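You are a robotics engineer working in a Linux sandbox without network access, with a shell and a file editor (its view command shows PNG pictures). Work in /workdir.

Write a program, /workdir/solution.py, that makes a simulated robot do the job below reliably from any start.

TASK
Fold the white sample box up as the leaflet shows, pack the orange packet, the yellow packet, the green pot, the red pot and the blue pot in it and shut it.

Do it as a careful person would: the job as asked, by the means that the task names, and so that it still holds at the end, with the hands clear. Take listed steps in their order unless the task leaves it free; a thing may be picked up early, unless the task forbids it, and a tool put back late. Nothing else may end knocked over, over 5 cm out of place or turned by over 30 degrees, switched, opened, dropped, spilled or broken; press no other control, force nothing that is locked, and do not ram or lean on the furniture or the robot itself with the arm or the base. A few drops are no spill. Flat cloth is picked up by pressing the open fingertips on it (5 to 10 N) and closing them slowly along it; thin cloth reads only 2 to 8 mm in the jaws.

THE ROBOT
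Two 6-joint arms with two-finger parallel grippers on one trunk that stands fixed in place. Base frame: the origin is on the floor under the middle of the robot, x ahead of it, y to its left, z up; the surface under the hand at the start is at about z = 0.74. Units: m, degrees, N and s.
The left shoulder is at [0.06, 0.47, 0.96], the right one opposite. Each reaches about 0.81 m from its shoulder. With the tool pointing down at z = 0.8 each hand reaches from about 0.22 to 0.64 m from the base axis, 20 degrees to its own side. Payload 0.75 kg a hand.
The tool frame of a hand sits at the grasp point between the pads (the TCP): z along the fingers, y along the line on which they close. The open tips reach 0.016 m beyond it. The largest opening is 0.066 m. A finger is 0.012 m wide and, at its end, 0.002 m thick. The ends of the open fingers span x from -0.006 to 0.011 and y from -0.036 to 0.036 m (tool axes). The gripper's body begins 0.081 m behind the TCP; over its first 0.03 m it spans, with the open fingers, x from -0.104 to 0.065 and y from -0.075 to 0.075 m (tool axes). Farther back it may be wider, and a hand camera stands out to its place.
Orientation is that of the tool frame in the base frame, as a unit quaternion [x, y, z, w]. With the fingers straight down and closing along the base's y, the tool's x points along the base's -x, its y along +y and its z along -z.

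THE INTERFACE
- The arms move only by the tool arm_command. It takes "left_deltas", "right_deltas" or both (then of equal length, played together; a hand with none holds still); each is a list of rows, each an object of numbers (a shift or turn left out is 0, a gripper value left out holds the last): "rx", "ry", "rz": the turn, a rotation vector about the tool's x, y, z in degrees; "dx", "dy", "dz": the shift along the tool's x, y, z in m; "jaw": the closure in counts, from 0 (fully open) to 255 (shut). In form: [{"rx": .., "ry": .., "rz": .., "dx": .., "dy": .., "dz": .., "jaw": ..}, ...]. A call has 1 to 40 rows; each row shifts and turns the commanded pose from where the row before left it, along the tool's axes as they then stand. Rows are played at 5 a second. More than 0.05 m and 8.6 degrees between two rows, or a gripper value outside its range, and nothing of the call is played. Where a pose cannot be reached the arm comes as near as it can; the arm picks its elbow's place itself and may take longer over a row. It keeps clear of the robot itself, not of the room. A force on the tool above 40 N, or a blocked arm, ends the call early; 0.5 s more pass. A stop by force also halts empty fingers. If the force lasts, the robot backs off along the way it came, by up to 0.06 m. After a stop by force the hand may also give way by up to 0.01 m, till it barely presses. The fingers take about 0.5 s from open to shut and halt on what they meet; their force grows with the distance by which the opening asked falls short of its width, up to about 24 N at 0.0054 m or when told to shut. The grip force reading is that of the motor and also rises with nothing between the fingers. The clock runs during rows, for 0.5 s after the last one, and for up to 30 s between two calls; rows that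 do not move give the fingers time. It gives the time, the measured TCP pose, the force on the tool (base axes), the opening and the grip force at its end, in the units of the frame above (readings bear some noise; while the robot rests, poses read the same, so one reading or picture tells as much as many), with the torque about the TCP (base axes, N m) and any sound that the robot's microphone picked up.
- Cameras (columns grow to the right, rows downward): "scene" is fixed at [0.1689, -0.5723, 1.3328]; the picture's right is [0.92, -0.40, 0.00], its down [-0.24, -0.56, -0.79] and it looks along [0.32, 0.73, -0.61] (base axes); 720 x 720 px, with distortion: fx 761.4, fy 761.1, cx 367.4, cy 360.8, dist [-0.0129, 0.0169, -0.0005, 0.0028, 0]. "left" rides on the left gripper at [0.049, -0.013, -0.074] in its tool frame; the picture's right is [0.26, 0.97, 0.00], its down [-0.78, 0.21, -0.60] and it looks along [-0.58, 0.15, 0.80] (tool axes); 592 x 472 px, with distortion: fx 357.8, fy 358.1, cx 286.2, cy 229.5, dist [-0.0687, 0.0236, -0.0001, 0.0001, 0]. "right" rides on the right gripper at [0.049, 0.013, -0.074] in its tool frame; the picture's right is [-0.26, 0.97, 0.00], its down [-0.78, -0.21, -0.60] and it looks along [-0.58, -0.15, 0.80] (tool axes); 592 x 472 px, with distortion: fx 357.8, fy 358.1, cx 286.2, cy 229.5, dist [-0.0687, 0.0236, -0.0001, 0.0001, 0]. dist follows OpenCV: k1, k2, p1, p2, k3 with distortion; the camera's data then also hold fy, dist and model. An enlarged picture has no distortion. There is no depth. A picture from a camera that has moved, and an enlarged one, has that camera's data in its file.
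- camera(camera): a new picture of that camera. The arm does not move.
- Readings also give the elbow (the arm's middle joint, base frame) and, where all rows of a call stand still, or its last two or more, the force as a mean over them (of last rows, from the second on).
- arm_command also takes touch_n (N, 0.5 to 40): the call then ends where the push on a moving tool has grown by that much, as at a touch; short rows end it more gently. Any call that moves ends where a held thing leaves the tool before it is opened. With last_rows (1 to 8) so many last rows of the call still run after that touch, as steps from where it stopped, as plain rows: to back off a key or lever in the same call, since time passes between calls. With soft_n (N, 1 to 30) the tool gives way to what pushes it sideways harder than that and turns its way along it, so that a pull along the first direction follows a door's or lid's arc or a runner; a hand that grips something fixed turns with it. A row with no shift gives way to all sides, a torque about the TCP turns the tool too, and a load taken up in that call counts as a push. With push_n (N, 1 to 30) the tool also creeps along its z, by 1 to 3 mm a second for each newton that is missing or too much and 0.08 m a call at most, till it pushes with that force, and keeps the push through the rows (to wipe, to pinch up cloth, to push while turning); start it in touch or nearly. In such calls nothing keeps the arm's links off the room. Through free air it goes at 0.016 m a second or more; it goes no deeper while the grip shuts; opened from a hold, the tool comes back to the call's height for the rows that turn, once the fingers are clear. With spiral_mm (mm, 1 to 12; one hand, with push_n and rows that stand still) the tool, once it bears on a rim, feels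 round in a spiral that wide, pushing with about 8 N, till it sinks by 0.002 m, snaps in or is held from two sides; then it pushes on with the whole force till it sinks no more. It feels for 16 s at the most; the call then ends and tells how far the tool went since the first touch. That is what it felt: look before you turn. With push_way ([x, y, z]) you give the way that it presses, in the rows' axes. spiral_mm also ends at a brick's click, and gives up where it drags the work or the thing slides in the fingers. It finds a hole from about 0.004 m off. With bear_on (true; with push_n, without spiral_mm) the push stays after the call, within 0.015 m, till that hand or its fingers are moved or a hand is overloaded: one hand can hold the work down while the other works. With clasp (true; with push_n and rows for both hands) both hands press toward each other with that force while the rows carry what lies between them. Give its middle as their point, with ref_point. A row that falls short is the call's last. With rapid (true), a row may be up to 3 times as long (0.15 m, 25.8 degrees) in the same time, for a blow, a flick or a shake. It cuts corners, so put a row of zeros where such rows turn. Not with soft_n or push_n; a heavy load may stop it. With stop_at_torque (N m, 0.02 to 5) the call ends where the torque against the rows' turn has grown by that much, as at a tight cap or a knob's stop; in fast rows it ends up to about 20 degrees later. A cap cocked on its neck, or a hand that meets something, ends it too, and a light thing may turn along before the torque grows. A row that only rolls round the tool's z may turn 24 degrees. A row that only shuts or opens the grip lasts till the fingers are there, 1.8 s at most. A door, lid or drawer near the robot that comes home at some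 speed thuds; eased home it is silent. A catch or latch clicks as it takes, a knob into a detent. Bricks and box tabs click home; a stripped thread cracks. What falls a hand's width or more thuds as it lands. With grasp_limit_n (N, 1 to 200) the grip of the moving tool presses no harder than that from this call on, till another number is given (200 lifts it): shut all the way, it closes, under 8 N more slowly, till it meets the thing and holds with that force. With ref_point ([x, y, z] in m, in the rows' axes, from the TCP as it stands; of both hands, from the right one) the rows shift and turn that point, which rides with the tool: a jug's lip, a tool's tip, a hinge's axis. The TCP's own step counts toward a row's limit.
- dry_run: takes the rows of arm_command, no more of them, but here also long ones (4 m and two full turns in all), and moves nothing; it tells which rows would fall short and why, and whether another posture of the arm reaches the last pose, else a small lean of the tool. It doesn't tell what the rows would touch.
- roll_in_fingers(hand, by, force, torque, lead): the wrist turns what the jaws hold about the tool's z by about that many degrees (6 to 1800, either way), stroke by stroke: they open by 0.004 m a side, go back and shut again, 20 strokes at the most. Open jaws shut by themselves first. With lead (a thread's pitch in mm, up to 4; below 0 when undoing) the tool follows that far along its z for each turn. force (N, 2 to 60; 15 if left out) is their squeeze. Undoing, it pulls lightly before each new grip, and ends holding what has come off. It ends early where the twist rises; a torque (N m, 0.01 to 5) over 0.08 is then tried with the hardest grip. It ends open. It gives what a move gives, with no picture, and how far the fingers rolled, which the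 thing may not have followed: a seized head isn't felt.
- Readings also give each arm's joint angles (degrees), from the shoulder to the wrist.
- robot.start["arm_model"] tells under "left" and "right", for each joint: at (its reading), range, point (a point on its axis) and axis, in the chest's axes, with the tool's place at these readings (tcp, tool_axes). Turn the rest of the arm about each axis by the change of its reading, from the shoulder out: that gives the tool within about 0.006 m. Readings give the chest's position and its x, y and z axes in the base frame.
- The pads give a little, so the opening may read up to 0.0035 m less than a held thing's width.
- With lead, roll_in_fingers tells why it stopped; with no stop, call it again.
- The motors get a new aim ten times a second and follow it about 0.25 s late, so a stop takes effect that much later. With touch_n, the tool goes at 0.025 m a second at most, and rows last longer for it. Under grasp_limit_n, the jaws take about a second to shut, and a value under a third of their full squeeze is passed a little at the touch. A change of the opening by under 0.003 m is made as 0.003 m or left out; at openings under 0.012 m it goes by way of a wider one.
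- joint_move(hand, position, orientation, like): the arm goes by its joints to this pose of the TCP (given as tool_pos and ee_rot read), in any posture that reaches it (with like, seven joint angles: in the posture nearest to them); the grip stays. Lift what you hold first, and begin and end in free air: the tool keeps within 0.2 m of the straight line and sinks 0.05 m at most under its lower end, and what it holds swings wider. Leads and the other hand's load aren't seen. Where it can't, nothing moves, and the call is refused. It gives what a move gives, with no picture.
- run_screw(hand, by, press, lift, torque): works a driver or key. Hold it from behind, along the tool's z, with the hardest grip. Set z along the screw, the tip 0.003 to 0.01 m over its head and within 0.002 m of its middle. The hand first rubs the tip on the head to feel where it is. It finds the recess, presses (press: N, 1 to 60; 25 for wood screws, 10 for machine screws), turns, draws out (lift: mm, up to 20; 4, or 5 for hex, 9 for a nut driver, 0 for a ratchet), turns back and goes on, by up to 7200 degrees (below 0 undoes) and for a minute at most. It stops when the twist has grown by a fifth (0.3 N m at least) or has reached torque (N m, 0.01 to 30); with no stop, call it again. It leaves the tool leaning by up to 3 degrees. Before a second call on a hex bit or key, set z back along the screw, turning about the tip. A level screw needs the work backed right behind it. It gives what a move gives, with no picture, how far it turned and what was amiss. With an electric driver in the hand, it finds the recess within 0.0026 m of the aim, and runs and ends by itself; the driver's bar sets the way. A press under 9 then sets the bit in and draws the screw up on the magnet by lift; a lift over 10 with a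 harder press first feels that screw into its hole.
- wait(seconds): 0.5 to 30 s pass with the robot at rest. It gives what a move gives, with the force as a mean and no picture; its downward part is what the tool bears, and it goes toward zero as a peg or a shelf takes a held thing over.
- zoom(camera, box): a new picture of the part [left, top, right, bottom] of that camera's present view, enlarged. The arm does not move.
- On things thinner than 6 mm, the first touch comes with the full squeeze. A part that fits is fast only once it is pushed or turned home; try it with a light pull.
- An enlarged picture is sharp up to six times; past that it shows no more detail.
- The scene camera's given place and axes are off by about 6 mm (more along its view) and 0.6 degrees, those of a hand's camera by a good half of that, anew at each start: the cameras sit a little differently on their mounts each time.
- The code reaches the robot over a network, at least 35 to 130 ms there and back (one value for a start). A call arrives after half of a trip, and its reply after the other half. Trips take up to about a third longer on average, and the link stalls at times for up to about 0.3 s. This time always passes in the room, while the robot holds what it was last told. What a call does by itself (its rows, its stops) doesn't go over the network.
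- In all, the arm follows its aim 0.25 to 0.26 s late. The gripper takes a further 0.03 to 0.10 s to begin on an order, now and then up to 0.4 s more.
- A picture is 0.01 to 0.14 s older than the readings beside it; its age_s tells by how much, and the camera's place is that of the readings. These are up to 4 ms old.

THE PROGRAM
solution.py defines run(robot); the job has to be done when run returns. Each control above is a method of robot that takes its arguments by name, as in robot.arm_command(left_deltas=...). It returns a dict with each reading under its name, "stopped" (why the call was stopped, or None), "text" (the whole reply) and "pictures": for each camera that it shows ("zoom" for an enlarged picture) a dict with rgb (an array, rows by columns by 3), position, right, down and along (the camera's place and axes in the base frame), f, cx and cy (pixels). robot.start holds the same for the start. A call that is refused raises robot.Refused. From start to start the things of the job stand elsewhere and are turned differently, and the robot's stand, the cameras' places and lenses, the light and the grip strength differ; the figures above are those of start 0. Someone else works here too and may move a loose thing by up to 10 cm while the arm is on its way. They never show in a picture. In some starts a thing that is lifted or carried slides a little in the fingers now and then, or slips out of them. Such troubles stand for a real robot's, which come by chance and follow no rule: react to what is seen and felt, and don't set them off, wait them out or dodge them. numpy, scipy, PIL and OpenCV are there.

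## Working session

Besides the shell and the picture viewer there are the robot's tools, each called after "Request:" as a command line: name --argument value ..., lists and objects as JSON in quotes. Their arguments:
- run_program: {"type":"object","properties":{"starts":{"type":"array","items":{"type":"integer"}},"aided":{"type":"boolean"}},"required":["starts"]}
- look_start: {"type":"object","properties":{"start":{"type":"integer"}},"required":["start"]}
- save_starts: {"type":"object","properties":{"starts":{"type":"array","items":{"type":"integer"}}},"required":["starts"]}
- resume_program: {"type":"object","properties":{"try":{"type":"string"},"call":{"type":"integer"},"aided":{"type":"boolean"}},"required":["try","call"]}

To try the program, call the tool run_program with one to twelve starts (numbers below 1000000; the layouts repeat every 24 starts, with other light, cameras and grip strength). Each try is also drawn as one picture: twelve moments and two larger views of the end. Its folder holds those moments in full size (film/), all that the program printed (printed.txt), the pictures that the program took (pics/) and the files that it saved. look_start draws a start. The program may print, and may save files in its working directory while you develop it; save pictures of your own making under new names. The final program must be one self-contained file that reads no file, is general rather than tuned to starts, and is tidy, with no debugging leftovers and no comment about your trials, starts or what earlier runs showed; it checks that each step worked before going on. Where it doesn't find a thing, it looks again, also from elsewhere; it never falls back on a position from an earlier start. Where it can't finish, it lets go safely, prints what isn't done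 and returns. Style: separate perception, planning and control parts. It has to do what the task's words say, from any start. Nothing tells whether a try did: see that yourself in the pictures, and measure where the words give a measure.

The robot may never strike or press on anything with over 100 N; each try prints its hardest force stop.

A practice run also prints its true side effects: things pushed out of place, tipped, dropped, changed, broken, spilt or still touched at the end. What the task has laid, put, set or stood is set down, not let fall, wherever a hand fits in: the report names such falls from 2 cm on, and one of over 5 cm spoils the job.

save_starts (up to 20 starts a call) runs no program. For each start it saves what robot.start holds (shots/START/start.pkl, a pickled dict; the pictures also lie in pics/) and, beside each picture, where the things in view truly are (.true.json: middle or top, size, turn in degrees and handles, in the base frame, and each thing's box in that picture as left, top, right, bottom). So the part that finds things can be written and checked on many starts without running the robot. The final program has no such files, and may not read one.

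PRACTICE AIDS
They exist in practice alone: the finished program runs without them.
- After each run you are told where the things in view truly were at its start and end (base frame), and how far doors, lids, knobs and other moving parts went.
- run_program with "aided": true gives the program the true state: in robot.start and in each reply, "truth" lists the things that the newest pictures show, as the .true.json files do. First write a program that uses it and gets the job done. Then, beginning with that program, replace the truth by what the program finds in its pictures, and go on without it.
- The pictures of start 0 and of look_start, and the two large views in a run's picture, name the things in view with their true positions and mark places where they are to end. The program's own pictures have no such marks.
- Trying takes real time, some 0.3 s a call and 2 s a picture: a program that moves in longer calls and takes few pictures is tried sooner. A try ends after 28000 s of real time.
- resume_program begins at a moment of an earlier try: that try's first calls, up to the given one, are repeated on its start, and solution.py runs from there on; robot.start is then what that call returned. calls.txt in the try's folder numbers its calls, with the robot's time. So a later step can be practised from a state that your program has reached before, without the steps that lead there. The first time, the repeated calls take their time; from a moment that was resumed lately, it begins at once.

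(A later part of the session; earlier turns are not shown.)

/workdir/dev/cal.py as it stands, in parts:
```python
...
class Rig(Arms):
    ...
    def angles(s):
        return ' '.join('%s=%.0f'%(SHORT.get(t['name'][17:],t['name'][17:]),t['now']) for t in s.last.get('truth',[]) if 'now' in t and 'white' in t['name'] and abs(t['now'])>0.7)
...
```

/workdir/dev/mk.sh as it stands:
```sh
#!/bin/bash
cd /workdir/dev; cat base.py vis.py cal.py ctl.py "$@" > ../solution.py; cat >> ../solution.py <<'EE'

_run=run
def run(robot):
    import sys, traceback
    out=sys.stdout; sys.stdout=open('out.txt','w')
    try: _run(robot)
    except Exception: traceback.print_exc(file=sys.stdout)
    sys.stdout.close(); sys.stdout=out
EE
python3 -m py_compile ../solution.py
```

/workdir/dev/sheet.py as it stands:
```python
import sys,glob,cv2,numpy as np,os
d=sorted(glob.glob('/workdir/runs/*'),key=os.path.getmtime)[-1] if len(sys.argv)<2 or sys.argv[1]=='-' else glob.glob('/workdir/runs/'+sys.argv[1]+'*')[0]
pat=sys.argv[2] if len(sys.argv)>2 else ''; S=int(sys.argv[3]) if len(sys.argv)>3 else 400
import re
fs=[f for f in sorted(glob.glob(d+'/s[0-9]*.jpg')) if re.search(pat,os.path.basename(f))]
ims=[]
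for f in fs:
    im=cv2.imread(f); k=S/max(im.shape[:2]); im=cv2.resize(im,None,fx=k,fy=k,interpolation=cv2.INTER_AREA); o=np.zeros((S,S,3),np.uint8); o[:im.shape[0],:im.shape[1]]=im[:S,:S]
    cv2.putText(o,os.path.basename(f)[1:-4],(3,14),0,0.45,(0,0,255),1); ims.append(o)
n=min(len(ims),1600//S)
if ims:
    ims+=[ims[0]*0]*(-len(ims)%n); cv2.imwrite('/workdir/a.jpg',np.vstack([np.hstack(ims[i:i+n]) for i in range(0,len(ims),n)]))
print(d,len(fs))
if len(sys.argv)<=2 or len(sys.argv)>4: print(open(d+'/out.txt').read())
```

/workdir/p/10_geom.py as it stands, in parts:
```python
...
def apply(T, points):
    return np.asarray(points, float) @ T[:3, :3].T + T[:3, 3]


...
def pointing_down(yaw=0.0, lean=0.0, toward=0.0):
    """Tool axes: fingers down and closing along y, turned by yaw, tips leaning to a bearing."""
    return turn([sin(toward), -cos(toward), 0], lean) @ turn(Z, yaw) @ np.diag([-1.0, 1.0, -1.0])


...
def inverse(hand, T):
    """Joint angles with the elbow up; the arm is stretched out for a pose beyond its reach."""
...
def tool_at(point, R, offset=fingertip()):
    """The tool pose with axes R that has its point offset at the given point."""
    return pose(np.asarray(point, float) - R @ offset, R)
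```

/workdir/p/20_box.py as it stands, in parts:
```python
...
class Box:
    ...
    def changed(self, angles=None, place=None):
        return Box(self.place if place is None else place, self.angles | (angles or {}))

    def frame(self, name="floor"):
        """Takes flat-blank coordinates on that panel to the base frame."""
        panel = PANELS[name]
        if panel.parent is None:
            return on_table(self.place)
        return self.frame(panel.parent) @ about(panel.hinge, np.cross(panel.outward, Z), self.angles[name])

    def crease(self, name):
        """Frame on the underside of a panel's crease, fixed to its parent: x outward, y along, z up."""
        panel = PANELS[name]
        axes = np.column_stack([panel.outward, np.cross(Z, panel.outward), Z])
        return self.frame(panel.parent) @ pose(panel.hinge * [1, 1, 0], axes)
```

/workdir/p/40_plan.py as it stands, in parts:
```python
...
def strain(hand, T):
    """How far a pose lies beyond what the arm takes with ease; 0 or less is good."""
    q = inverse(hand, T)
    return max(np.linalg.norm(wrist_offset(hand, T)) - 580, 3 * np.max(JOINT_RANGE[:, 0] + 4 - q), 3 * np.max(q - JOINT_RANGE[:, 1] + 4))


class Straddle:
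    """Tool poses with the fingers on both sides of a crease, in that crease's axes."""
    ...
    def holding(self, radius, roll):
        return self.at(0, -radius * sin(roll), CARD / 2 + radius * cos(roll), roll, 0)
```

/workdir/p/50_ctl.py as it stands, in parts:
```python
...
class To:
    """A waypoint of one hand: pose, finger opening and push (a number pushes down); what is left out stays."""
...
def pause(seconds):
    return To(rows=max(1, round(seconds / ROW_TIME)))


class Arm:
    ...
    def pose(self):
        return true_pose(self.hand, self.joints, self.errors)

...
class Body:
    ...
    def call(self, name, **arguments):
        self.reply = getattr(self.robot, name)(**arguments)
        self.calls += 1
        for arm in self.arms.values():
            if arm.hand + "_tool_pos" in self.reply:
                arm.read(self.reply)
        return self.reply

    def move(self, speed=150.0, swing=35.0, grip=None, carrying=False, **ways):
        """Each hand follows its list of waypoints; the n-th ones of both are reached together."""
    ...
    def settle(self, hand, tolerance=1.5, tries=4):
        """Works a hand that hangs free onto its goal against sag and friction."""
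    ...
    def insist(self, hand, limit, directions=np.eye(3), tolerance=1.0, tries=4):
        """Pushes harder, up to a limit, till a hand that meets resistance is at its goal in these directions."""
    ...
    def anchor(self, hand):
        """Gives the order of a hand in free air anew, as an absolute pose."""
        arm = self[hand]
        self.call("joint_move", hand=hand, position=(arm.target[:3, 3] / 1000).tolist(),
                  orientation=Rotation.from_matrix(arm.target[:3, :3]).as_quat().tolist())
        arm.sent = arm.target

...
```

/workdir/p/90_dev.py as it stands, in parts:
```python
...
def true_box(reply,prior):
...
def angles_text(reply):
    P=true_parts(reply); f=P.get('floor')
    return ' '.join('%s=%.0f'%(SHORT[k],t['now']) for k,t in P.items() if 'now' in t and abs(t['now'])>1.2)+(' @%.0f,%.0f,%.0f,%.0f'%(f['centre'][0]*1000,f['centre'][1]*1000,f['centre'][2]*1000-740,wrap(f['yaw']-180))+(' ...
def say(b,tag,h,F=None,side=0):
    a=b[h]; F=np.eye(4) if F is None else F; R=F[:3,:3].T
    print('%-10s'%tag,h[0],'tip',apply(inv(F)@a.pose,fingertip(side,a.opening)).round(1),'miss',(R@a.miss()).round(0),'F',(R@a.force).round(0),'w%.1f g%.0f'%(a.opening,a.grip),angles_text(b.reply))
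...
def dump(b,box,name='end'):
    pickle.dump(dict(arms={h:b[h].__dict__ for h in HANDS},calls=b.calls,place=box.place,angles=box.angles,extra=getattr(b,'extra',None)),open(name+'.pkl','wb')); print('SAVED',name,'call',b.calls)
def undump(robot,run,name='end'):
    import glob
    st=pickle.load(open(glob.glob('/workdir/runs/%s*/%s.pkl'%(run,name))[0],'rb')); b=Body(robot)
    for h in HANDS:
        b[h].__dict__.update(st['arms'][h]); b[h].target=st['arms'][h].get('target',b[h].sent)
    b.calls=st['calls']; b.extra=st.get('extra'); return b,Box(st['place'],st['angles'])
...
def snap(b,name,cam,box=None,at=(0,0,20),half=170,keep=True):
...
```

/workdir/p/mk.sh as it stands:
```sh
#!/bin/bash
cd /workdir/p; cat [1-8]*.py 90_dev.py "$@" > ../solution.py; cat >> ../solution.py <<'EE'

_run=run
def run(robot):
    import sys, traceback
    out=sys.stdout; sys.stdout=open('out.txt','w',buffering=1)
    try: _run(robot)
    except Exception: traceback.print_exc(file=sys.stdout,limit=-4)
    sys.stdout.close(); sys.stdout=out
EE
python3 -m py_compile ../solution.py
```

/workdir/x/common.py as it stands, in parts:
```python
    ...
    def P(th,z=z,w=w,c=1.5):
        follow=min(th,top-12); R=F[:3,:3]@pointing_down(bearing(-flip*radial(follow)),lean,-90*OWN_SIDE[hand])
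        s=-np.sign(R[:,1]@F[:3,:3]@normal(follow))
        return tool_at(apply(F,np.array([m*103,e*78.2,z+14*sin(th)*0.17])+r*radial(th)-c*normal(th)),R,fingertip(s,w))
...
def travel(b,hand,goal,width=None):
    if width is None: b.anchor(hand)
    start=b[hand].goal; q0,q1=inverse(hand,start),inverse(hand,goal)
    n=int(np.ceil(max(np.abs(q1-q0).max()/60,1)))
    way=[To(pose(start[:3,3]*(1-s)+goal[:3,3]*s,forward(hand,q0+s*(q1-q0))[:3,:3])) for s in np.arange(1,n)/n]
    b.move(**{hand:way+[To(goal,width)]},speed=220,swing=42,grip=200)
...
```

```bash
cd /workdir; cat >> x/common.py <<'E'
def pin_front_floor(b,box,v=36,lean=20):
    F=box.frame(); R=F[:3,:3]@pointing_down(-90,lean,-90); P=lambda z: tool_at(apply(F,[0,v-(z-3)*0.0,z]),R)
    print('pin',round(strain('left',P(3))),inverse('left',P(3)).round())
    travel(b,'left',P(120),0); b.move(left=[P(16),To()]); b.settle('left'); b.move(left=[P(5),To(push=18,rows=3),To()],speed=30); say(b,'pin','left',F)
def on_lid(box,bw,lid,s,off=0,lean=55,u=0):
    F=box.changed({'back wall':bw,'lid':lid}).frame('lid'); R=box.frame()[:3,:3]@pointing_down(90,lean,90)
    return tool_at(apply(F,[u,-129.5-s,-off]),R,np.array([-1.,0,16]))
E
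cat > x/e22.py <<'E'
def run(robot):
    b,box=undump(robot,'061','wings'); h='right'; mv=lambda *way,**k: b.move(right=list(way),**k)
    pin_front_floor(b,box); fl=box.angles['flap']
    def H(bw,lid=0,fl=fl,r=24):
        F=box.changed({'back wall':bw,'lid':lid}).crease('flap'); return Straddle(h,F,0,0).holding(r,fl-90)
    print([round(strain(h,H(t,0,fl-t*.7))) for t in (0,15,30,45,60,70)])
    travel(b,h,H(0,r=80),30); mv(H(0,r=50),To()); b.settle(h); mv(H(0),To(width=0),pause(.6),grip=20,speed=60); say(b,'pinch',h,box.frame())
    for t in (10,20,35,50,62):
        mv(H(t,0,fl-t*.7),To(),speed=60); say(b,'lift%d'%t,h,box.frame())
    snap(b,'up','scene',box,(0,-100,60),half=250)
    mv(H(45,0,fl-15),H(32,0,fl),To(width=30,rows=2),H(32,0,fl,r=80),speed=80,grip=200); say(b,'away',h,box.frame())
    snap(b,'rest','scene',box,(0,-100,60),half=250); print(angles_text(b.reply)); box=true_box(b.reply,box); dump(b,box,'lifted')
    bw,lid=box.angles['back wall'],box.angles['lid']
    print([round(strain(h,on_lid(box,*k))) for k in ((bw,lid,200,0),(bw,lid,120,15),(60,5,120),(90,10,120),(90,35,120),(90,60,120,0,45),(90,90,120,0,40))])
    mv(on_lid(box,bw,lid,260,-70),To(on_lid(box,bw,lid,220,20),50),on_lid(box,bw,lid,120,18),To()); say(b,'under',h,box.frame())
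    snap(b,'under','scene',box,(0,-100,60),half=250)
    for k in ((45,2),(60,5),(75,8),(90,12),(90,24),(90,34)):
        mv(on_lid(box,*k,120),To(),speed=60); say(b,'%d,%d'%k,h,box.frame())
    snap(b,'over','scene',box,(0,-50,80),half=250); print(angles_text(b.reply)); box=true_box(b.reply,box); dump(b,box,'over')
E
cd p; ./mk.sh ../x/common.py ../x/e22.py
```

```text
(no output)
```

Request:
resume_program --try "061_start6" --call 471 --aided true

```text
start 6: the program ran to its end; ended at 933 s after 19 calls; force stops 1, the hardest at 63 N; side effects: sample box is still touched; picture: runs/062_start6/film.png
truly, at the start (base frame, m): white sample box middle [0.389, 0.011, 0.741], turned -177.0 degrees; orange packet middle [0.598, -0.048, 0.75], turned -99.0 degrees; white sample box inside top [0.389, 0.01, 0.743], turned -177.0 degrees; yellow packet middle [0.607, -0.196, 0.75], turned -97.0 degrees; green pot middle [0.554, 0.194, 0.75], turned -89.0 degrees; red pot middle [0.6, 0.108, 0.75], turned -102.0 degrees; blue pot middle [0.596, 0.031, 0.75], turned -80.0 degrees; white sample box wall top middle [0.382, 0.144, 0.741], turned to -0.0 degrees (shut 90.0, open 0.0); white sample box inner wall middle [0.38, 0.171, 0.741], turned to 0.0 degrees (shut 90.0, open 0.0); white sample box front wall middle [0.383, 0.117, 0.741], turned to -0.0 degrees (shut 90.0, open 0.0); white sample box right front ear middle [0.258, 0.112, 0.741], turned to -0.0 degrees (shut 90.0, open 0.0); white sample box back wall middle [0.395, -0.094, 0.741], turned to -0.0 degrees (shut 90.0, open 0.0); white sample box right back ear middle [0.27, -0.101, 0.741], turned to 0.0 degrees (shut 90.0, open 0.0); white sample box lid middle [0.401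, -0.195, 0.741], turned to 0.0 degrees (shut 90.0, open 0.0); white sample box right lid wing middle [0.286, -0.204, 0.741], turned to 0.0 degrees (shut 90.0, open 0.0); white sample box right side middle [0.264, 0.004, 0.741], turned to 0.0 degrees (shut 90.0, open 0.0)
truly, at the end (base frame, m): white sample box middle [0.387, 0.07, 0.741], turned 178.0 degrees; orange packet middle [0.598, -0.048, 0.75], turned -99.0 degrees; white sample box inside top [0.387, 0.069, 0.743], turned 178.0 degrees; yellow packet middle [0.607, -0.196, 0.75], turned -97.0 degrees; green pot middle [0.555, 0.194, 0.75], turned -89.0 degrees; red pot middle [0.6, 0.108, 0.75], turned -102.0 degrees; blue pot middle [0.596, 0.031, 0.75], turned -80.0 degrees; white sample box inner wall middle [0.389, 0.145, 0.766], turned to 88.5 degrees (shut 90.0, open 0.0); white sample box front wall middle [0.39, 0.152, 0.766], turned to 89.4 degrees (shut 90.0, open 0.0); white sample box wall top middle [0.389, 0.149, 0.789], turned to 90.7 degrees (shut 90.0, open 0.0); white sample box right front ear middle [0.317, 0.151, 0.766], turned to 89.6 degrees (shut 90.0, open 0.0); white sample box left front ear middle [0.462, 0.146, 0.766], turned to 89.6 degrees (shut 90.0, open 0.0); white sample box right side middle [0.285, 0.074, 0.766], turned to 89.2 degrees (shut 90.0, open 0.0); white sample box left side middle [0.489, 0.067, 0.766], turned to 89.2 degrees (shut 90.0, open 0.0); white sample box lid flap middle [0.377, -0.203, 0.812], turned to 83.5 degrees (shut 90.0, open 0.0); white sample box right back ear middle [0.309, -0.009, 0.766], turned to 82.8 degrees (shut 90.0, open 0.0)
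truly, parts that move: white sample box wall top turns from 90 (shut) to 0 (open) degrees: -0 at the start, -0 to 90.7 on the way, 90.7 at the end; white sample box inner wall turns from 90 (shut) to 0 (open) degrees: 0 at the start, 0 to 88.5 on the way, 88.5 at the end; white sample box front wall turns from 90 (shut) to 0 (open) degrees: -0 at the start, -0 to 89.4 on the way, 89.4 at the end; white sample box right front ear turns from 90 (shut) to 0 (open) degrees: -0 at the start, -0 to 89.6 on the way, 89.6 at the end; white sample box back wall turns from 90 (shut) to 0 (open) degrees: -0 at the start, -0.1 to 53.8 on the way, 53.8 at the end; white sample box right back ear turns from 90 (shut) to 0 (open) degrees: 0 at the start, 0 to 82.8 on the way, 82.8 at the end; white sample box lid turns from 90 (shut) to 0 (open) degrees: 0 at the start, 0 to 11 on the way, 10.3 at the end; white sample box right lid wing turns from 90 (shut) to 0 (open) degrees: 0 at the start, 0 to 153.4 on the way, 90 at the end
```

```bash
cd /workdir; python3 dev/sheet.py - '' 400 1 | sed -E 's/ (SN|SF|ENF|EFF|WT|FW|IW)=[0-9]+//g' | cut -c1-190
```

```text
/workdir/runs/062_start6 2
pin -82 [-42.  38.  98. -27.  35.  71.]
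pin        l tip [ 0.1 37.   4.2] miss [-0. -1.  1.] F [ 2. -1. 26.] w0.0 g26 ENB=83 EFB=82 @387,71,1,-2
[-111, -124, -120, -74, -20, 17]
pinch      r tip [  -0.6 -281.6   23.3] miss [ 1. -3.  2.] F [-0.  2. -0.] w2.1 g20 FL=83 WN=90 @387,71,1,-2
lift10     r tip [  -0.2 -276.7   59.9] miss [ 0. -4.  1.] F [ 1.  2. -4.] w2.1 g20 FL=76 LID=5 WN=90 @387,71,1,-2
lift20     r tip [  -0.9 -267.2   91.4] miss [ 1. -3.  3.] F [ 2.  3. -5.] w2.1 g20 FL=68 LID=8 WN=90 @387,71,1,-2
lift35     r tip [  -1.8 -240.9  139.1] miss [ 2. -3.  2.] F [-2. -1. -4.] w2.1 g20 FL=57 LID=11 WN=90 @387,70,1,-2
lift50     r tip [  -2.  -205.2  176.7] miss [ 2. -1.  2.] F [-2. -2. -5.] w2.1 g20 FL=47 LID=10 BW=42 @387,70,1,-2
lift62     r tip [  -1.6 -168.7  200.1] miss [ 1. -2.  2.] F [-6. -6. -3.] w2.1 g20 FL=40 LID=10 BW=54 @387,70,1,-2
away       r tip [  -1.7 -214.9  177.2] miss [ 2. -1.  2.] F [-3. -5. -0.] w29.7 g0 FL=84 ENB=83 @387,70,1,-2
IW=88 FL=84 ENB=83 @387,70,1,-2
SAVED lifted call 489
[-11, -16, -135, -113, -91, -57, -34]
   TEXT 490 ['stops so far: 1, the hardest at 63 N', 'stopped in row 22 (right hand): the force on the tool passed its limit at 63 N (the readings are from after the stop); the commanded pos
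Traceback (most recent call last):
  File "solution.py", line 724, in run
    mv(on_lid(box,bw,lid,260,-70),To(on_lid(box,bw,lid,220,20),50),on_lid(box,bw,lid,120,18),To()); say(b,'under',h,box.frame())
    ~~^^^^^^^^^^^^^^^^^^^^^^^^^^^^^^^^^^^^^^^^^^^^^^^^^^^^^^^^^^^^^^^^^^^^^^^^^^^^^^^^^^^^^^^^^^^^
  File "solution.py", line 711, in <lambda>
    b,box=undump(robot,'061','wings'); h='right'; mv=lambda *way,**k: b.move(right=list(way),**k)
                                                                      ~~~~~~^^^^^^^^^^^^^^^^^^^^^
  File "solution.py", line 393, in move
    self.play(rows, carrying, {} if grip is None else {"grasp_limit_n": grip})
    ~~~~~~~~~^^^^^^^^^^^^^^^^^^^^^^^^^^^^^^^^^^^^^^^^^^^^^^^^^^^^^^^^^^^^^^^^^
  File "solution.py", line 407, in play
    raise Setback(stop or "a pose was out of reach")
<run_path>.Setback: stopped in row 22 (right hand): the force on the tool passed its limit at 63 N (the readings are from after the stop); the commanded pose is now the measured one
```

View /workdir/a.jpg

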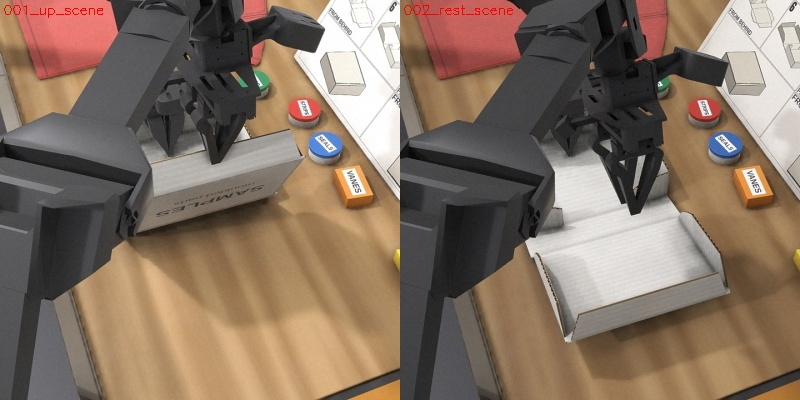

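```bash
cd /workdir; cat >> p/90_dev.py <<'E'
def full(b,tag=''):
    b.call('camera',camera='scene'); t=angles_text(b.reply); print(tag,'scene:',t)
E
cat > x/e23.py <<'E'
def run(robot):
    b,box=undump(robot,'062','lifted'); h='right'; mv=lambda *way,**k: b.move(right=list(way),**k)
    bw,lid=27,0
    mv(on_lid(box,bw,lid,220,-70),To(on_lid(box,bw,lid,200,16),50),on_lid(box,bw,lid,120,16),To()); say(b,'under',h,box.frame())
    snap(b,'under','scene',box,(0,-100,60),half=250)
    for k in ((45,2),(60,5),(75,8),(90,12),(90,24),(90,34)):
        mv(on_lid(box,*k,120),To(),speed=60); say(b,'%d,%d'%k,h,box.frame()); snap(b,'r','right',box); print('   ',angles_text(b.reply))
    snap(b,'over','scene',box,(0,-50,80),half=250); print(angles_text(b.reply)); snap(b,'l','left',box); print(angles_text(b.reply)); box=true_box(b.reply,box); dump(b,box,'over')
E
cd p; ./mk.sh ../x/common.py ../x/e23.py
```

```text
(no output)
```

Request:
resume_program --try "062_start6" --call 489 --aided true

```text
start 6: the program ran to its end; ended at 944 s after 17 calls; force stops 0; side effects: sample box is still touched; picture: runs/063_start6/film.png
truly, at the start (base frame, m): white sample box middle [0.389, 0.011, 0.741], turned -177.0 degrees; orange packet middle [0.598, -0.048, 0.75], turned -99.0 degrees; white sample box inside top [0.389, 0.01, 0.743], turned -177.0 degrees; yellow packet middle [0.607, -0.196, 0.75], turned -97.0 degrees; green pot middle [0.554, 0.194, 0.75], turned -89.0 degrees; red pot middle [0.6, 0.108, 0.75], turned -102.0 degrees; blue pot middle [0.596, 0.031, 0.75], turned -80.0 degrees; white sample box wall top middle [0.382, 0.144, 0.741], turned to -0.0 degrees (shut 90.0, open 0.0); white sample box inner wall middle [0.38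, 0.171, 0.741], turned to 0.0 degrees (shut 90.0, open 0.0); white sample box front wall middle [0.383, 0.117, 0.741], turned to -0.0 degrees (shut 90.0, open 0.0); white sample box right front ear middle [0.258, 0.112, 0.741], turned to -0.0 degrees (shut 90.0, open 0.0); white sample box back wall middle [0.395, -0.094, 0.741], turned to -0.0 degrees (shut 90.0, open 0.0); white sample box right back ear middle [0.27, -0.101, 0.741], turned to 0.0 degrees (shut 90.0, open 0.0); white sample box lid middle [0.401, -0.195, 0.741], turned to 0.0 degrees (shut 90.0, open 0.0); white sample box right lid wing middle [0.286, -0.204, 0.741], turned to 0.0 degrees (shut 90.0, open 0.0); white sample box right side middle [0.264, 0.004, 0.741], turned to 0.0 degrees (shut 90.0, open 0.0)
truly, at the end (base frame, m): white sample box middle [0.391, 0.077, 0.741], turned -179.0 degrees; orange packet middle [0.598, -0.048, 0.75], turned -99.0 degrees; yellow packet middle [0.607, -0.196, 0.75], turned -97.0 degrees; green pot middle [0.555, 0.194, 0.75], turned -89.0 degrees; red pot middle [0.6, 0.108, 0.75], turned -102.0 degrees; blue pot middle [0.596, 0.031, 0.75], turned -80.0 degrees; white sample box inner wall middle [0.39, 0.152, 0.766], turned to 88.5 degrees (shut 90.0, open 0.0); white sample box front wall middle [0.39, 0.159, 0.766], turned to 89.4 degrees (shut 90.0, open 0.0); white sample box wall top middle [0.39, 0.156, 0.789], turned to 90.7 degrees (shut 90.0, open 0.0); white sample box right front ear middle [0.318, 0.155, 0.766], turned to 89.6 degrees (shut 90.0, open 0.0); white sample box left front ear middle [0.463, 0.157, 0.766], turned to 89.6 degrees (shut 90.0, open 0.0); white sample box right side middle [0.289, 0.076, 0.766], turned to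 89.2 degrees (shut 90.0, open 0.0); white sample box left side middle [0.493, 0.078, 0.766], turned to 89.2 degrees (shut 90.0, open 0.0); white sample box right back ear middle [0.317, -0.005, 0.766], turned to 82.8 degrees (shut 90.0, open 0.0); white sample box back wall middle [0.392, -0.028, 0.748], turned to 15.6 degrees (shut 90.0, open 0.0); white sample box left back ear middle [0.467, -0.004, 0.766], turned to 82.5 degrees (shut 90.0, open 0.0)
truly, parts that move: white sample box wall top turns from 90 (shut) to 0 (open) degrees: -0 at the start, -0 to 90.7 on the way, 90.7 at the end; white sample box inner wall turns from 90 (shut) to 0 (open) degrees: 0 at the start, 0 to 88.5 on the way, 88.5 at the end; white sample box front wall turns from 90 (shut) to 0 (open) degrees: -0 at the start, -0 to 89.4 on the way, 89.4 at the end; white sample box right front ear turns from 90 (shut) to 0 (open) degrees: -0 at the start, -0 to 89.6 on the way, 89.6 at the end; white sample box back wall turns from 90 (shut) to 0 (open) degrees: -0 at the start, -0 to 15.6 on the way, 15.6 at the end; white sample box right back ear turns from 90 (shut) to 0 (open) degrees: 0 at the start, 0 to 82.8 on the way, 82.8 at the end; white sample box lid turns from 90 (shut) to 0 (open) degrees: 0 at the start, -1.8 to 11 on the way, -0.6 at the end; white sample box right lid wing turns from 90 (shut) to 0 (open) degrees: 0 at the start, 0 to 90 on the way, 90 at the end
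```

```bash
cd /workdir; python3 dev/sheet.py - '' 400 1 | sed -E 's/ (SN|SF|ENF|EFF|WT|FW|IW)=[0-9]+//g' | cut -c1-190
```

```text
/workdir/runs/063_start6 9
under      r tip [  16.8 -267.3   53.9] miss [-16.  25.   4.] F [ -5. -20.   7.] w50.4 g1 FL=125 LID=-2 @390,76,1,0
45,2       r tip [   1.8 -201.4  116.7] miss [-2.  0.  1.] F [ 1.  1. -3.] w50.1 g0 FL=84 @391,77,1,1
    FL=84 @391,77,1,1
60,5       r tip [  -0.5 -160.5  146.3] miss [0. 0. 1.] F [-0.  1. -2.] w50.1 g0 FL=84 @391,77,1,1
    FL=84 @391,77,1,1
75,8       r tip [  -0.6 -114.6  164. ] miss [ 1.  2. -1.] F [-3. -2.  1.] w50.1 g0 ENB=83 BW=16 @391,77,1,1
    ENB=83 BW=16 @391,77,1,1
90,12      r tip [ -0.7 -60.4 164.8] miss [ 1. -0. -2.] F [-3. -2.  1.] w50.1 g0 ENB=83 BW=16 @391,77,1,1
    ENB=83 BW=16 @391,77,1,1
90,24      r tip [ -0.3 -37.3 155.8] miss [ 0.  0. -0.] F [-3. -4.  0.] w50.1 g0 ENB=83 BW=16 @391,77,1,1
    ENB=83 BW=16 @391,77,1,1
90,34      r tip [  1.6 -19.7 145.6] miss [-1.  1.  0.] F [-3. -5.  0.] w50.1 g0 ENB=83 BW=16 @391,77,1,1
    ENB=83 BW=16 @391,77,1,1
IW=88 ENB=83 BW=16 @391,77,1,1
IW=88 ENB=83 BW=16 @391,77,1,1
SAVED over call 506
```

View /workdir/a.jpg

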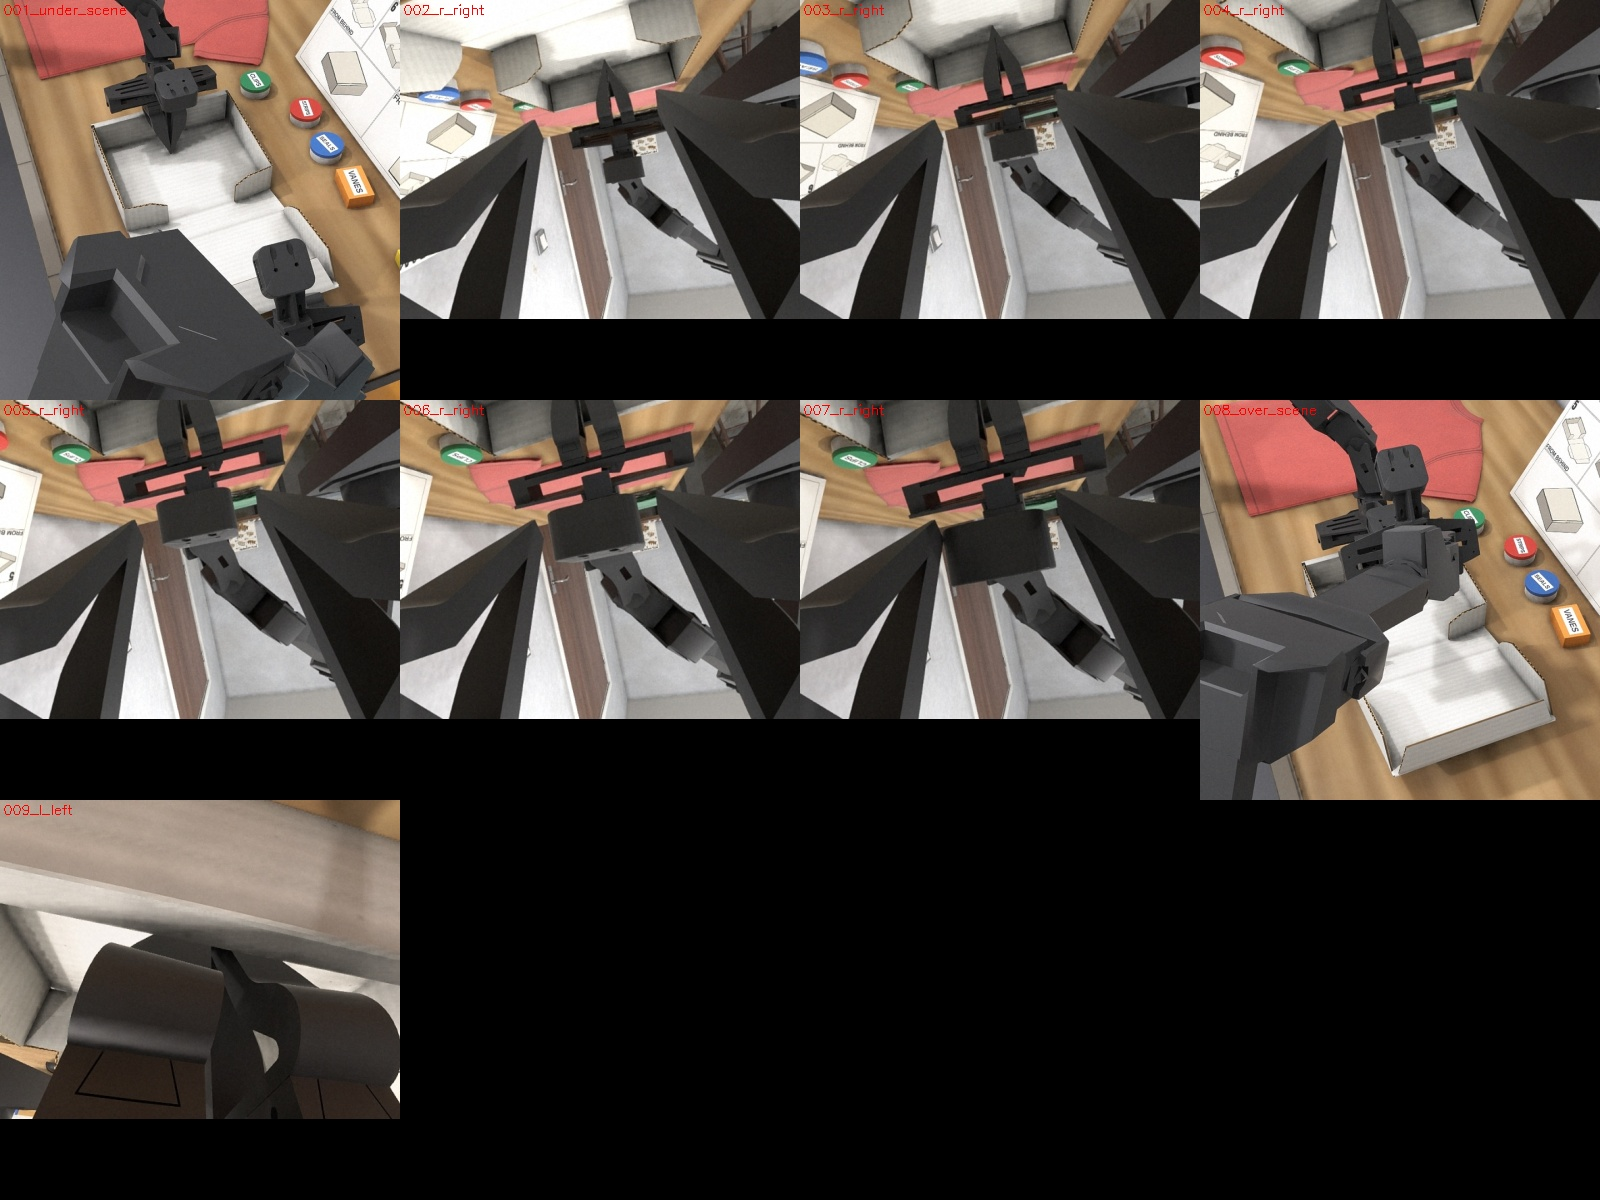

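```bash
cd /workdir; sed -i 's/R=F\[:3,:3\]@pointing_down(-90,lean,-90); P=lambda z: tool_at(apply(F,\[0,v-(z-3)\*0.0,z\]),R)/R=F[:3,:3]@pointing_down(90,lean,-90); P=lambda z: tool_at(apply(F,[0,v,z]),R)/' x/common.py
cat > x/e22.py <<'E'
def run(robot):
    b,box=undump(robot,'061','wings'); h='right'; mv=lambda *way,**k: b.move(right=list(way),**k)
    pin_front_floor(b,box); fl=box.angles['flap']
    def H(bw,fl=fl,r=24):
        F=box.changed({'back wall':bw}).crease('flap'); return Straddle(h,F,-50,24).holding(r,fl-90)
    op=lambda t: fl-min(t*.7,55)
    print([round(strain(h,H(t,op(t)))) for t in (0,15,30,45,60,70,80,90)], H(0)[:3,2:].T)
    top=max(t for t in range(50,91,5) if strain(h,H(t,op(t)))<5)
    travel(b,h,H(0,r=80),30); mv(H(0,r=50),To()); b.settle(h); mv(H(0),To(width=0),pause(.6),grip=20,speed=60); say(b,'pinch',h,box.frame())
    mv(*[H(t,op(t)) for t in np.linspace(10,top,7)],pause(1),speed=80); say(b,'lift%d'%top,h,box.frame()); full(b)
    mv(H(50,fl-15),H(32,fl),To(width=30,rows=2),H(32,fl,r=80),speed=80,grip=200); say(b,'away',h,box.frame()); full(b)
    box=true_box(b.reply,box); dump(b,box,'lifted'); F=box.frame()
    R=F[:3,:3]@pointing_down(90,55,90); P=lambda v,z: tool_at(apply(F,[0,v,z]),R,np.array([-1.,0,16]))
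    print([round(strain(h,P(*k))) for k in ((-310,200),(-310,60),(-245,26))],inverse(h,P(-310,60)))
    travel(b,h,P(-315,200),50); mv(P(-315,70),P(-285,40),P(-245,28),To()); say(b,'under',h,F)
    snap(b,'under','scene',box,(0,-100,60),half=250)
    for k in ((25,0),(45,2),(60,5),(75,8),(90,12),(90,24),(90,34)):
        mv(on_lid(box,*k,120),To(),speed=60); say(b,'%d,%d'%k,h,F); full(b)
    snap(b,'over','scene',box,(0,-50,80),half=250); box=true_box(b.reply,box); dump(b,box,'over')
E
cd p; ./mk.sh ../x/common.py ../x/e22.py
```

```text
(no output)
```

Request:
resume_program --try "061_start6" --call 471 --aided true

```text
start 6: the program ran to its end; ended at 947 s after 32 calls; force stops 0; side effects: sample box is still touched; sample box lid is still touched; sample box roll is still touched; picture: runs/064_start6/film.png
truly, at the start (base frame, m): white sample box middle [0.389, 0.011, 0.741], turned -177.0 degrees; orange packet middle [0.598, -0.048, 0.75], turned -99.0 degrees; white sample box inside top [0.389, 0.01, 0.743], turned -177.0 degrees; yellow packet middle [0.607, -0.196, 0.75], turned -97.0 degrees; green pot middle [0.554, 0.194, 0.75], turned -89.0 degrees; red pot middle [0.6, 0.108, 0.75], turned -102.0 degrees; blue pot middle [0.596, 0.031, 0.75], turned -80.0 degrees; white sample box wall top middle [0.382, 0.144, 0.741], turned to -0.0 degrees (shut 90.0, open 0.0); white sample box inner wall middle [0.38, 0.171, 0.741], turned to 0.0 degrees (shut 90.0, open 0.0); white sample box front wall middle [0.383, 0.117, 0.741], turned to -0.0 degrees (shut 90.0, open 0.0); white sample box right front ear middle [0.258, 0.112, 0.741], turned to -0.0 degrees (shut 90.0, open 0.0); white sample box back wall middle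 [0.395, -0.094, 0.741], turned to -0.0 degrees (shut 90.0, open 0.0); white sample box right back ear middle [0.27, -0.101, 0.741], turned to 0.0 degrees (shut 90.0, open 0.0); white sample box lid middle [0.401, -0.195, 0.741], turned to 0.0 degrees (shut 90.0, open 0.0); white sample box right lid wing middle [0.286, -0.204, 0.741], turned to 0.0 degrees (shut 90.0, open 0.0); white sample box right side middle [0.264, 0.004, 0.741], turned to 0.0 degrees (shut 90.0, open 0.0)
truly, at the end (base frame, m): white sample box middle [0.385, 0.073, 0.742], turned 178.0 degrees; orange packet middle [0.598, -0.048, 0.75], turned -99.0 degrees; yellow packet middle [0.607, -0.196, 0.75], turned -97.0 degrees; green pot middle [0.555, 0.194, 0.75], turned -89.0 degrees; red pot middle [0.6, 0.108, 0.75], turned -102.0 degrees; blue pot middle [0.596, 0.031, 0.75], turned -80.0 degrees; white sample box inner wall middle [0.387, 0.148, 0.766], turned to 88.4 degrees (shut 90.0, open 0.0); white sample box front wall middle [0.388, 0.155, 0.766], turned to 89.3 degrees (shut 90.0, open 0.0); white sample box lid middle [0.384, 0.033, 0.854], turned to 32.0 degrees (shut 90.0, open 0.0); white sample box wall top middle [0.387, 0.152, 0.789], turned to 90.7 degrees (shut 90.0, open 0.0); white sample box lid flap middle [0.386, 0.093, 0.912], turned to 75.2 degrees (shut 90.0, open 0.0); white sample box right front ear middle [0.315, 0.154, 0.766], turned to 89.6 degrees (shut 90.0, open 0.0); white sample box right side middle [0.283, 0.076, 0.766], turned to 89.2 degrees (shut 90.0, open 0.0); white sample box left lid wing middle [0.481, 0.048, 0.847], turned to 91.4 degrees (shut 90.0, open 0.0); white sample box right lid wing middle [0.288, 0.053, 0.847], turned to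 90.0 degrees (shut 90.0, open 0.0); white sample box left side middle [0.487, 0.07, 0.766], turned to 89.2 degrees (shut 90.0, open 0.0)
truly, parts that move: white sample box wall top turns from 90 (shut) to 0 (open) degrees: -0 at the start, -0 to 90.7 on the way, 90.7 at the end; white sample box inner wall turns from 90 (shut) to 0 (open) degrees: 0 at the start, 0 to 88.5 on the way, 88.4 at the end; white sample box front wall turns from 90 (shut) to 0 (open) degrees: -0 at the start, -0 to 89.4 on the way, 89.3 at the end; white sample box right front ear turns from 90 (shut) to 0 (open) degrees: -0 at the start, -0 to 89.6 on the way, 89.6 at the end; white sample box back wall turns from 90 (shut) to 0 (open) degrees: -0 at the start, -0 to -0 on the way, -0 at the end; white sample box right back ear turns from 90 (shut) to 0 (open) degrees: 0 at the start, 0 to 82.8 on the way, 82.8 at the end; white sample box lid turns from 90 (shut) to 0 (open) degrees: 0 at the start, -0.2 to 32 on the way, 32 at the end; white sample box right lid wing turns from 90 (shut) to 0 (open) degrees: 0 at the start, 0 to 90 on the way, 90 at the end
```

```bash
cd /workdir; python3 dev/sheet.py - '' 400 1 | sed -E 's/ (SN|SF|ENF|EFF|WT|FW|IW)=[0-9]+//g' | cut -c1-190
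```

```text
/workdir/runs/064_start6 2
pin -83 [ -41.   37.   99.  -28.   34. -107.]
pin        l tip [-1.4 34.3  5.6] miss [ 2.  2. -1.] F [ 7. -7. 22.] w0.0 g25 ENB=83 EFB=82 @387,72,2,-1
[-123, -140, -163, -153, -94, -52, -8, 52] [[   0.41    0.07   -0.91]
 [ 327.02 -214.24  783.61]]
pinch      r tip [ -51.1 -279.7   27. ] miss [ 1. -5.  0.] F [-1.  2.  1.] w2.1 g20 FL=83 WN=90 @386,72,2,-1
lift80     r tip [ -52.1 -106.9  223.5] miss [ 2. -1.  0.] F [-3. -9.  0.] w2.1 g20 FL=30 WN=90 @386,72,2,-2
 scene: FL=30 WN=90 @386,72,2,-2
away       r tip [ -51.  -214.5  178.9] miss [ 1. -0.  2.] F [ 1. -0. -2.] w30.0 g0 FL=75 WN=90 @386,73,2,-2
 scene: FL=75 WN=90 @386,73,2,-2
SAVED lifted call 484
[-140, -48, -39] [  10.64   28.    127.79   84.6    53.5  -150.11]
under      r tip [   1.5 -248.2   26.3] miss [-1.  0. -2.] F [-1. -1.  2.] w50.1 g0 FL=75 @385,73,2,-2
25,0       r tip [   2.2 -238.8   66.2] miss [-2.  2.  1.] F [ 2.  1. -2.] w50.1 g0 FL=75 LID=2 @385,73,2,-2
 scene: FL=75 LID=2 @385,73,2,-2
45,2       r tip [   2.4 -202.1  116.1] miss [-2.  1.  2.] F [ 0.  0. -3.] w50.1 g0 FL=75 LID=3 WN=90 @385,73,2,-2
 scene: FL=75 LID=3 WN=90 @385,73,2,-2
60,5       r tip [   0.2 -162.6  146.4] miss [-0.  2.  1.] F [-0. -1. -2.] w50.1 g0 FL=75 LID=6 WN=90 @385,73,2,-2
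 scene: FL=75 LID=6 WN=90 @385,73,2,-2
75,8       r tip [   2.  -116.2  163.8] miss [-2.  3. -1.] F [-3. -4.  0.] w50.1 g0 FL=75 LID=8 WN=90 @385,73,2,-2
 scene: FL=75 LID=8 WN=90 @385,73,2,-2
90,12      r tip [  1.2 -62.7 164.9] miss [-1.  2. -2.] F [-2. -4.  0.] w50.1 g0 FL=75 LID=10 WN=90 @385,73,2,-2
 scene: FL=75 LID=10 WN=90 @385,73,2,-2
90,24      r tip [  3.2 -39.9 157.2] miss [-3.  3. -2.] F [-3. -4.  2.] w50.1 g0 LID=22 FL=75 WN=90 @385,73,2,-2
 scene: LID=22 FL=75 WN=90 @385,73,2,-2
90,34      r tip [  3.8 -21.7 147.5] miss [-4.  3. -2.] F [-2. -5.  1.] w50.1 g0 LID=32 FL=75 WF=91 @385,73,2,-2
 scene: LID=32 FL=75 WF=91 @385,73,2,-2
SAVED over call 503
```

View /workdir/a.jpg

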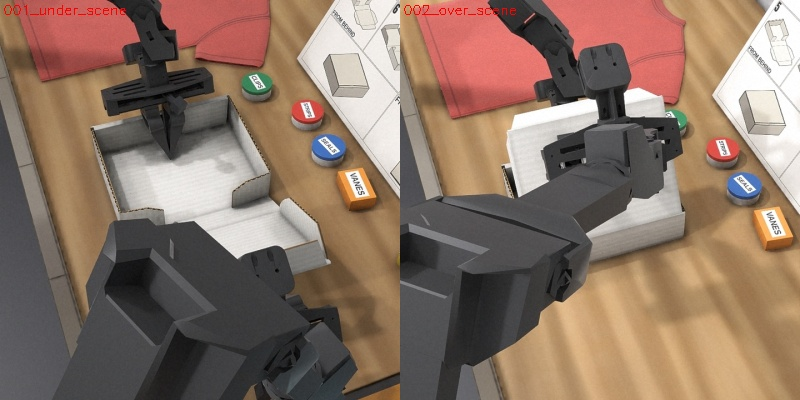

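```bash
cd /workdir; cat > x/e23.py <<'E'
def run(robot):
    b,box=undump(robot,'064','over'); h='right'; mv=lambda *way,**k: b.move(right=list(way),**k); F=box.frame()
    mv(on_lid(box,90,10,120),To(),speed=60)
    g=b['left'].goal; b.move(left=[To(push=0,rows=2),pose([0,8,60])@g,pose([0,90,90])@g]); say(b,'out','left',F); b.anchor('left')
    R=F[:3,:3]@pointing_down(-90,45,-90); L=lambda v,z: tool_at(apply(F,[0,v,z]),R,np.array([-1.,0,16]))
    print(strain('left',L(120,90)),strain('left',L(65,60)))
    travel(b,'left',L(125,90),40); b.settle('left')
    for k in ((25,106,0,55),(40,90,0,50),(50,78,0,46),(60,68,0,42),(68,62,0,40)):
        mv(on_lid(box,90,*k),To(),speed=40); say(b,'%d'%k[0],h,F); snap(b,'l','left',box,keep=True); print('    ',angles_text(b.reply))
    b.insist(h,10,tries=2); say(b,'68',h,F)
    b.move(left=[L(95,76),To()]); b.settle('left'); b.move(left=[L(66,76),To()],speed=30); say(b,'push','left',F); snap(b,'l','left',box); print('    ',angles_text(b.reply))
    b.move(left=[L(67,62),To()],right=[on_lid(box,90,80,60,0,40),To()],speed=20); b.insist(h,14,tries=2); say(b,'80',h,F); say(b,'80','left',F);  snap(b,'l','left',box); print('    ',angles_text(b.reply))
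    b.move(left=[L(100,70),To()],speed=60);  snap(b,'l','left',box); print('    ',angles_text(b.reply))
    mv(To(on_lid(box,90,90,60,0,40),push=18,rows=6),To(),speed=20); say(b,'90',h,F);  snap(b,'l','left',box); print('    ',angles_text(b.reply)); dump(b,box,'down')
    mv(To(push=0,rows=2),on_lid(box,90,90,60,60,40),To(),speed=40); snap(b,'l','left',box); print('    ',angles_text(b.reply)); full(b)
    snap(b,'end','scene',box,(0,0,40),half=200)
E
cd p; ./mk.sh ../x/common.py ../x/e23.py
```

```text
(no output)
```

Request:
resume_program --try "064_start6" --call 503 --aided true

```text
start 6: the program ran to its end; ended at 979 s after 31 calls; force stops 0; side effects: sample box lid is still touched; picture: runs/065_start6/film.png
truly, at the start (base frame, m): white sample box middle [0.389, 0.011, 0.741], turned -177.0 degrees; orange packet middle [0.598, -0.048, 0.75], turned -99.0 degrees; white sample box inside top [0.389, 0.01, 0.743], turned -177.0 degrees; yellow packet middle [0.607, -0.196, 0.75], turned -97.0 degrees; green pot middle [0.554, 0.194, 0.75], turned -89.0 degrees; red pot middle [0.6, 0.108, 0.75], turned -102.0 degrees; blue pot middle [0.596, 0.031, 0.75], turned -80.0 degrees; white sample box wall top middle [0.382, 0.144, 0.741], turned to -0.0 degrees (shut 90.0, open 0.0); white sample box inner wall middle [0.38, 0.171, 0.741], turned to 0.0 degrees (shut 90.0, open 0.0); white sample box front wall middle [0.383, 0.117, 0.741], turned to -0.0 degrees (shut 90.0, open 0.0); white sample box right front ear middle [0.258, 0.112, 0.741], turned to -0.0 degrees (shut 90.0, open 0.0); white sample box back wall middle [0.395, -0.094, 0.741], turned to -0.0 degrees (shut 90.0, open 0.0); white sample box right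 back ear middle [0.27, -0.101, 0.741], turned to 0.0 degrees (shut 90.0, open 0.0); white sample box lid middle [0.401, -0.195, 0.741], turned to 0.0 degrees (shut 90.0, open 0.0); white sample box right lid wing middle [0.286, -0.204, 0.741], turned to 0.0 degrees (shut 90.0, open 0.0); white sample box right side middle [0.264, 0.004, 0.741], turned to 0.0 degrees (shut 90.0, open 0.0)
truly, at the end (base frame, m): white sample box middle [0.381, 0.299, 0.744], turned -180.0 degrees; orange packet middle [0.598, -0.048, 0.75], turned -99.0 degrees; yellow packet middle [0.607, -0.196, 0.75], turned -97.0 degrees; green pot middle [0.555, 0.194, 0.75], turned -89.0 degrees; red pot middle [0.6, 0.108, 0.75], turned -102.0 degrees; blue pot middle [0.596, 0.031, 0.75], turned -80.0 degrees; white sample box lid middle [0.382, 0.13, 0.83], turned to 10.1 degrees (shut 90.0, open 0.0); white sample box lid flap middle [0.383, 0.091, 0.905], turned to 73.5 degrees (shut 90.0, open 0.0); white sample box back wall middle [0.382, 0.198, 0.757], turned to 40.9 degrees (shut 90.0, open 0.0); white sample box right back ear middle [0.307, 0.217, 0.766], turned to 85.3 degrees (shut 90.0, open 0.0); white sample box left back ear middle [0.456, 0.218, 0.766], turned to 85.3 degrees (shut 90.0, open 0.0); white sample box right lid wing middle [0.285, 0.141, 0.845], turned to 90.0 degrees (shut 90.0, open 0.0); white sample box left lid wing middle [0.479, 0.143, 0.845], turned to 91.3 degrees (shut 90.0, open 0.0); white sample box right side middle [0.279, 0.297, 0.768], turned to 89.2 degrees (shut 90.0, open 0.0); white sample box left side middle [0.483, 0.299, 0.768], turned to 89.2 degrees (shut 90.0, open 0.0); white sample box wall top middle [0.38, 0.376, 0.794], turned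 to 90.7 degrees (shut 90.0, open 0.0)
truly, parts that move: white sample box wall top turns from 90 (shut) to 0 (open) degrees: -0 at the start, -0 to 90.7 on the way, 90.7 at the end; white sample box inner wall turns from 90 (shut) to 0 (open) degrees: 0 at the start, 0 to 88.5 on the way, 88.4 at the end; white sample box front wall turns from 90 (shut) to 0 (open) degrees: -0 at the start, -0 to 89.4 on the way, 89.4 at the end; white sample box right front ear turns from 90 (shut) to 0 (open) degrees: -0 at the start, -0 to 89.6 on the way, 89.6 at the end; white sample box back wall turns from 90 (shut) to 0 (open) degrees: -0 at the start, -0 to 57.7 on the way, 40.9 at the end; white sample box right back ear turns from 90 (shut) to 0 (open) degrees: 0 at the start, 0 to 86.3 on the way, 85.3 at the end; white sample box lid turns from 90 (shut) to 0 (open) degrees: 0 at the start, -0.2 to 32 on the way, 10.1 at the end; white sample box right lid wing turns from 90 (shut) to 0 (open) degrees: 0 at the start, 0 to 90 on the way, 90 at the end
```

```bash
cd /workdir; python3 dev/sheet.py - 's00[3-9]|s01' 270 1 | sed -E 's/ (SN|SF|ENF|EFF|WT|FW|IW)=[0-9]+//g' | cut -c1-190
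```

```text
/workdir/runs/065_start6 9
out        l tip [ 6.9 75.8 97.3] miss [ 2.  2. -2.] F [ 4. -3. -2.] w0.0 g25 FL=70 LID=20 WN=90 WF=91 @388,118,2,3
-107.17095602755091 -99.40481524463445
25         r tip [  0.  -40.5 141.4] miss [-0. -0.  1.] F [-4. -3.  1.] w50.1 g0 LID=15 FL=70 WN=90 WF=91 @383,215,1,4
     LID=15 FL=70 WN=90 WF=91 @383,215,1,4
40         r tip [ -0.4 -29.4 113.9] miss [0. 1. 2.] F [-4. -4.  2.] w50.1 g0 LID=15 FL=70 WN=90 WF=91 BW=58 @382,223,1,3
     LID=15 FL=70 WN=90 WF=91 BW=58 @382,223,1,3
50         r tip [ -1.2 -27.7  96.3] miss [1. 1. 1.] F [-3. -4.  1.] w50.1 g0 LID=14 FL=70 WN=90 BW=55 WF=91 @382,225,1,3
     LID=14 FL=70 WN=90 BW=55 WF=91 @382,225,1,3
60         r tip [ -1.4 -26.8  80.4] miss [ 1. -0.  1.] F [-4. -6.  1.] w50.1 g0 LID=14 BW=53 WN=90 FL=70 WF=91 @382,226,1,3
     LID=14 BW=53 WN=90 FL=70 WF=91 @382,226,1,3
68         r tip [ -0.5 -29.1  70.6] miss [1. 1. 0.] F [-4. -6.  1.] w50.1 g0 LID=13 BW=49 WN=90 FL=70 WF=91 @382,237,1,3
     LID=13 BW=49 WN=90 FL=70 WF=91 @382,237,1,3
68         r tip [ -0.5 -29.1  70.6] miss [1. 1. 0.] F [-4. -6.  1.] w50.1 g0 LID=13 BW=49 WN=90 FL=70 WF=91 @382,237,1,3
push       l tip [-0.6 68.2 72.8] miss [ 1.  1. -0.] F [-3.  2.  2.] w40.5 g0 LID=13 BW=49 ENB=86 WN=90 FL=70 EFB=86 WF=91 @382,238,1,3
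     LID=13 BW=49 ENB=86 WN=90 FL=70 EFB=86 WF=91 @382,238,1,3
80         r tip [  0.5 -26.1  57.3] miss [-1. -0.  1.] F [-0. -2.  2.] w50.1 g0 LID=12 BW=43 ENB=86 EFB=86 WN=90 FL=70 WF=91 @382,260,1,3
80         l tip [-0.6 67.9 58.5] miss [ 1.  3. -0.] F [-1.  1.  2.] w40.5 g0 LID=12 BW=43 ENB=86 EFB=86 WN=90 FL=70 WF=91 @382,260,1,3
     LID=12 BW=43 ENB=86 EFB=86 WN=90 FL=70 WF=91 @382,260,1,3
     LID=12 BW=43 ENB=86 WN=90 FL=70 EFB=86 WF=91 @382,260,1,3
90         r tip [-16.3 -45.6   5.9] miss [16. 19. 41.] F [ 0. -0.  6.] w49.8 g0 LID=10 BW=36 ENB=84 EFB=84 FL=74 WN=90 WF=91 @381,297,16,0 tilt10
     LID=10 BW=36 ENB=84 EFB=84 FL=74 WN=90 WF=91 @381,297,16,0 tilt10
SAVED down call 529
     LID=10 FL=74 BW=41 ENB=85 EFB=85 WN=90 WF=91 @381,299,4,0 tilt2
 scene: LID=10 FL=74 BW=41 ENB=85 EFB=85 WN=90 WF=91 @381,299,4,0 tilt2
```

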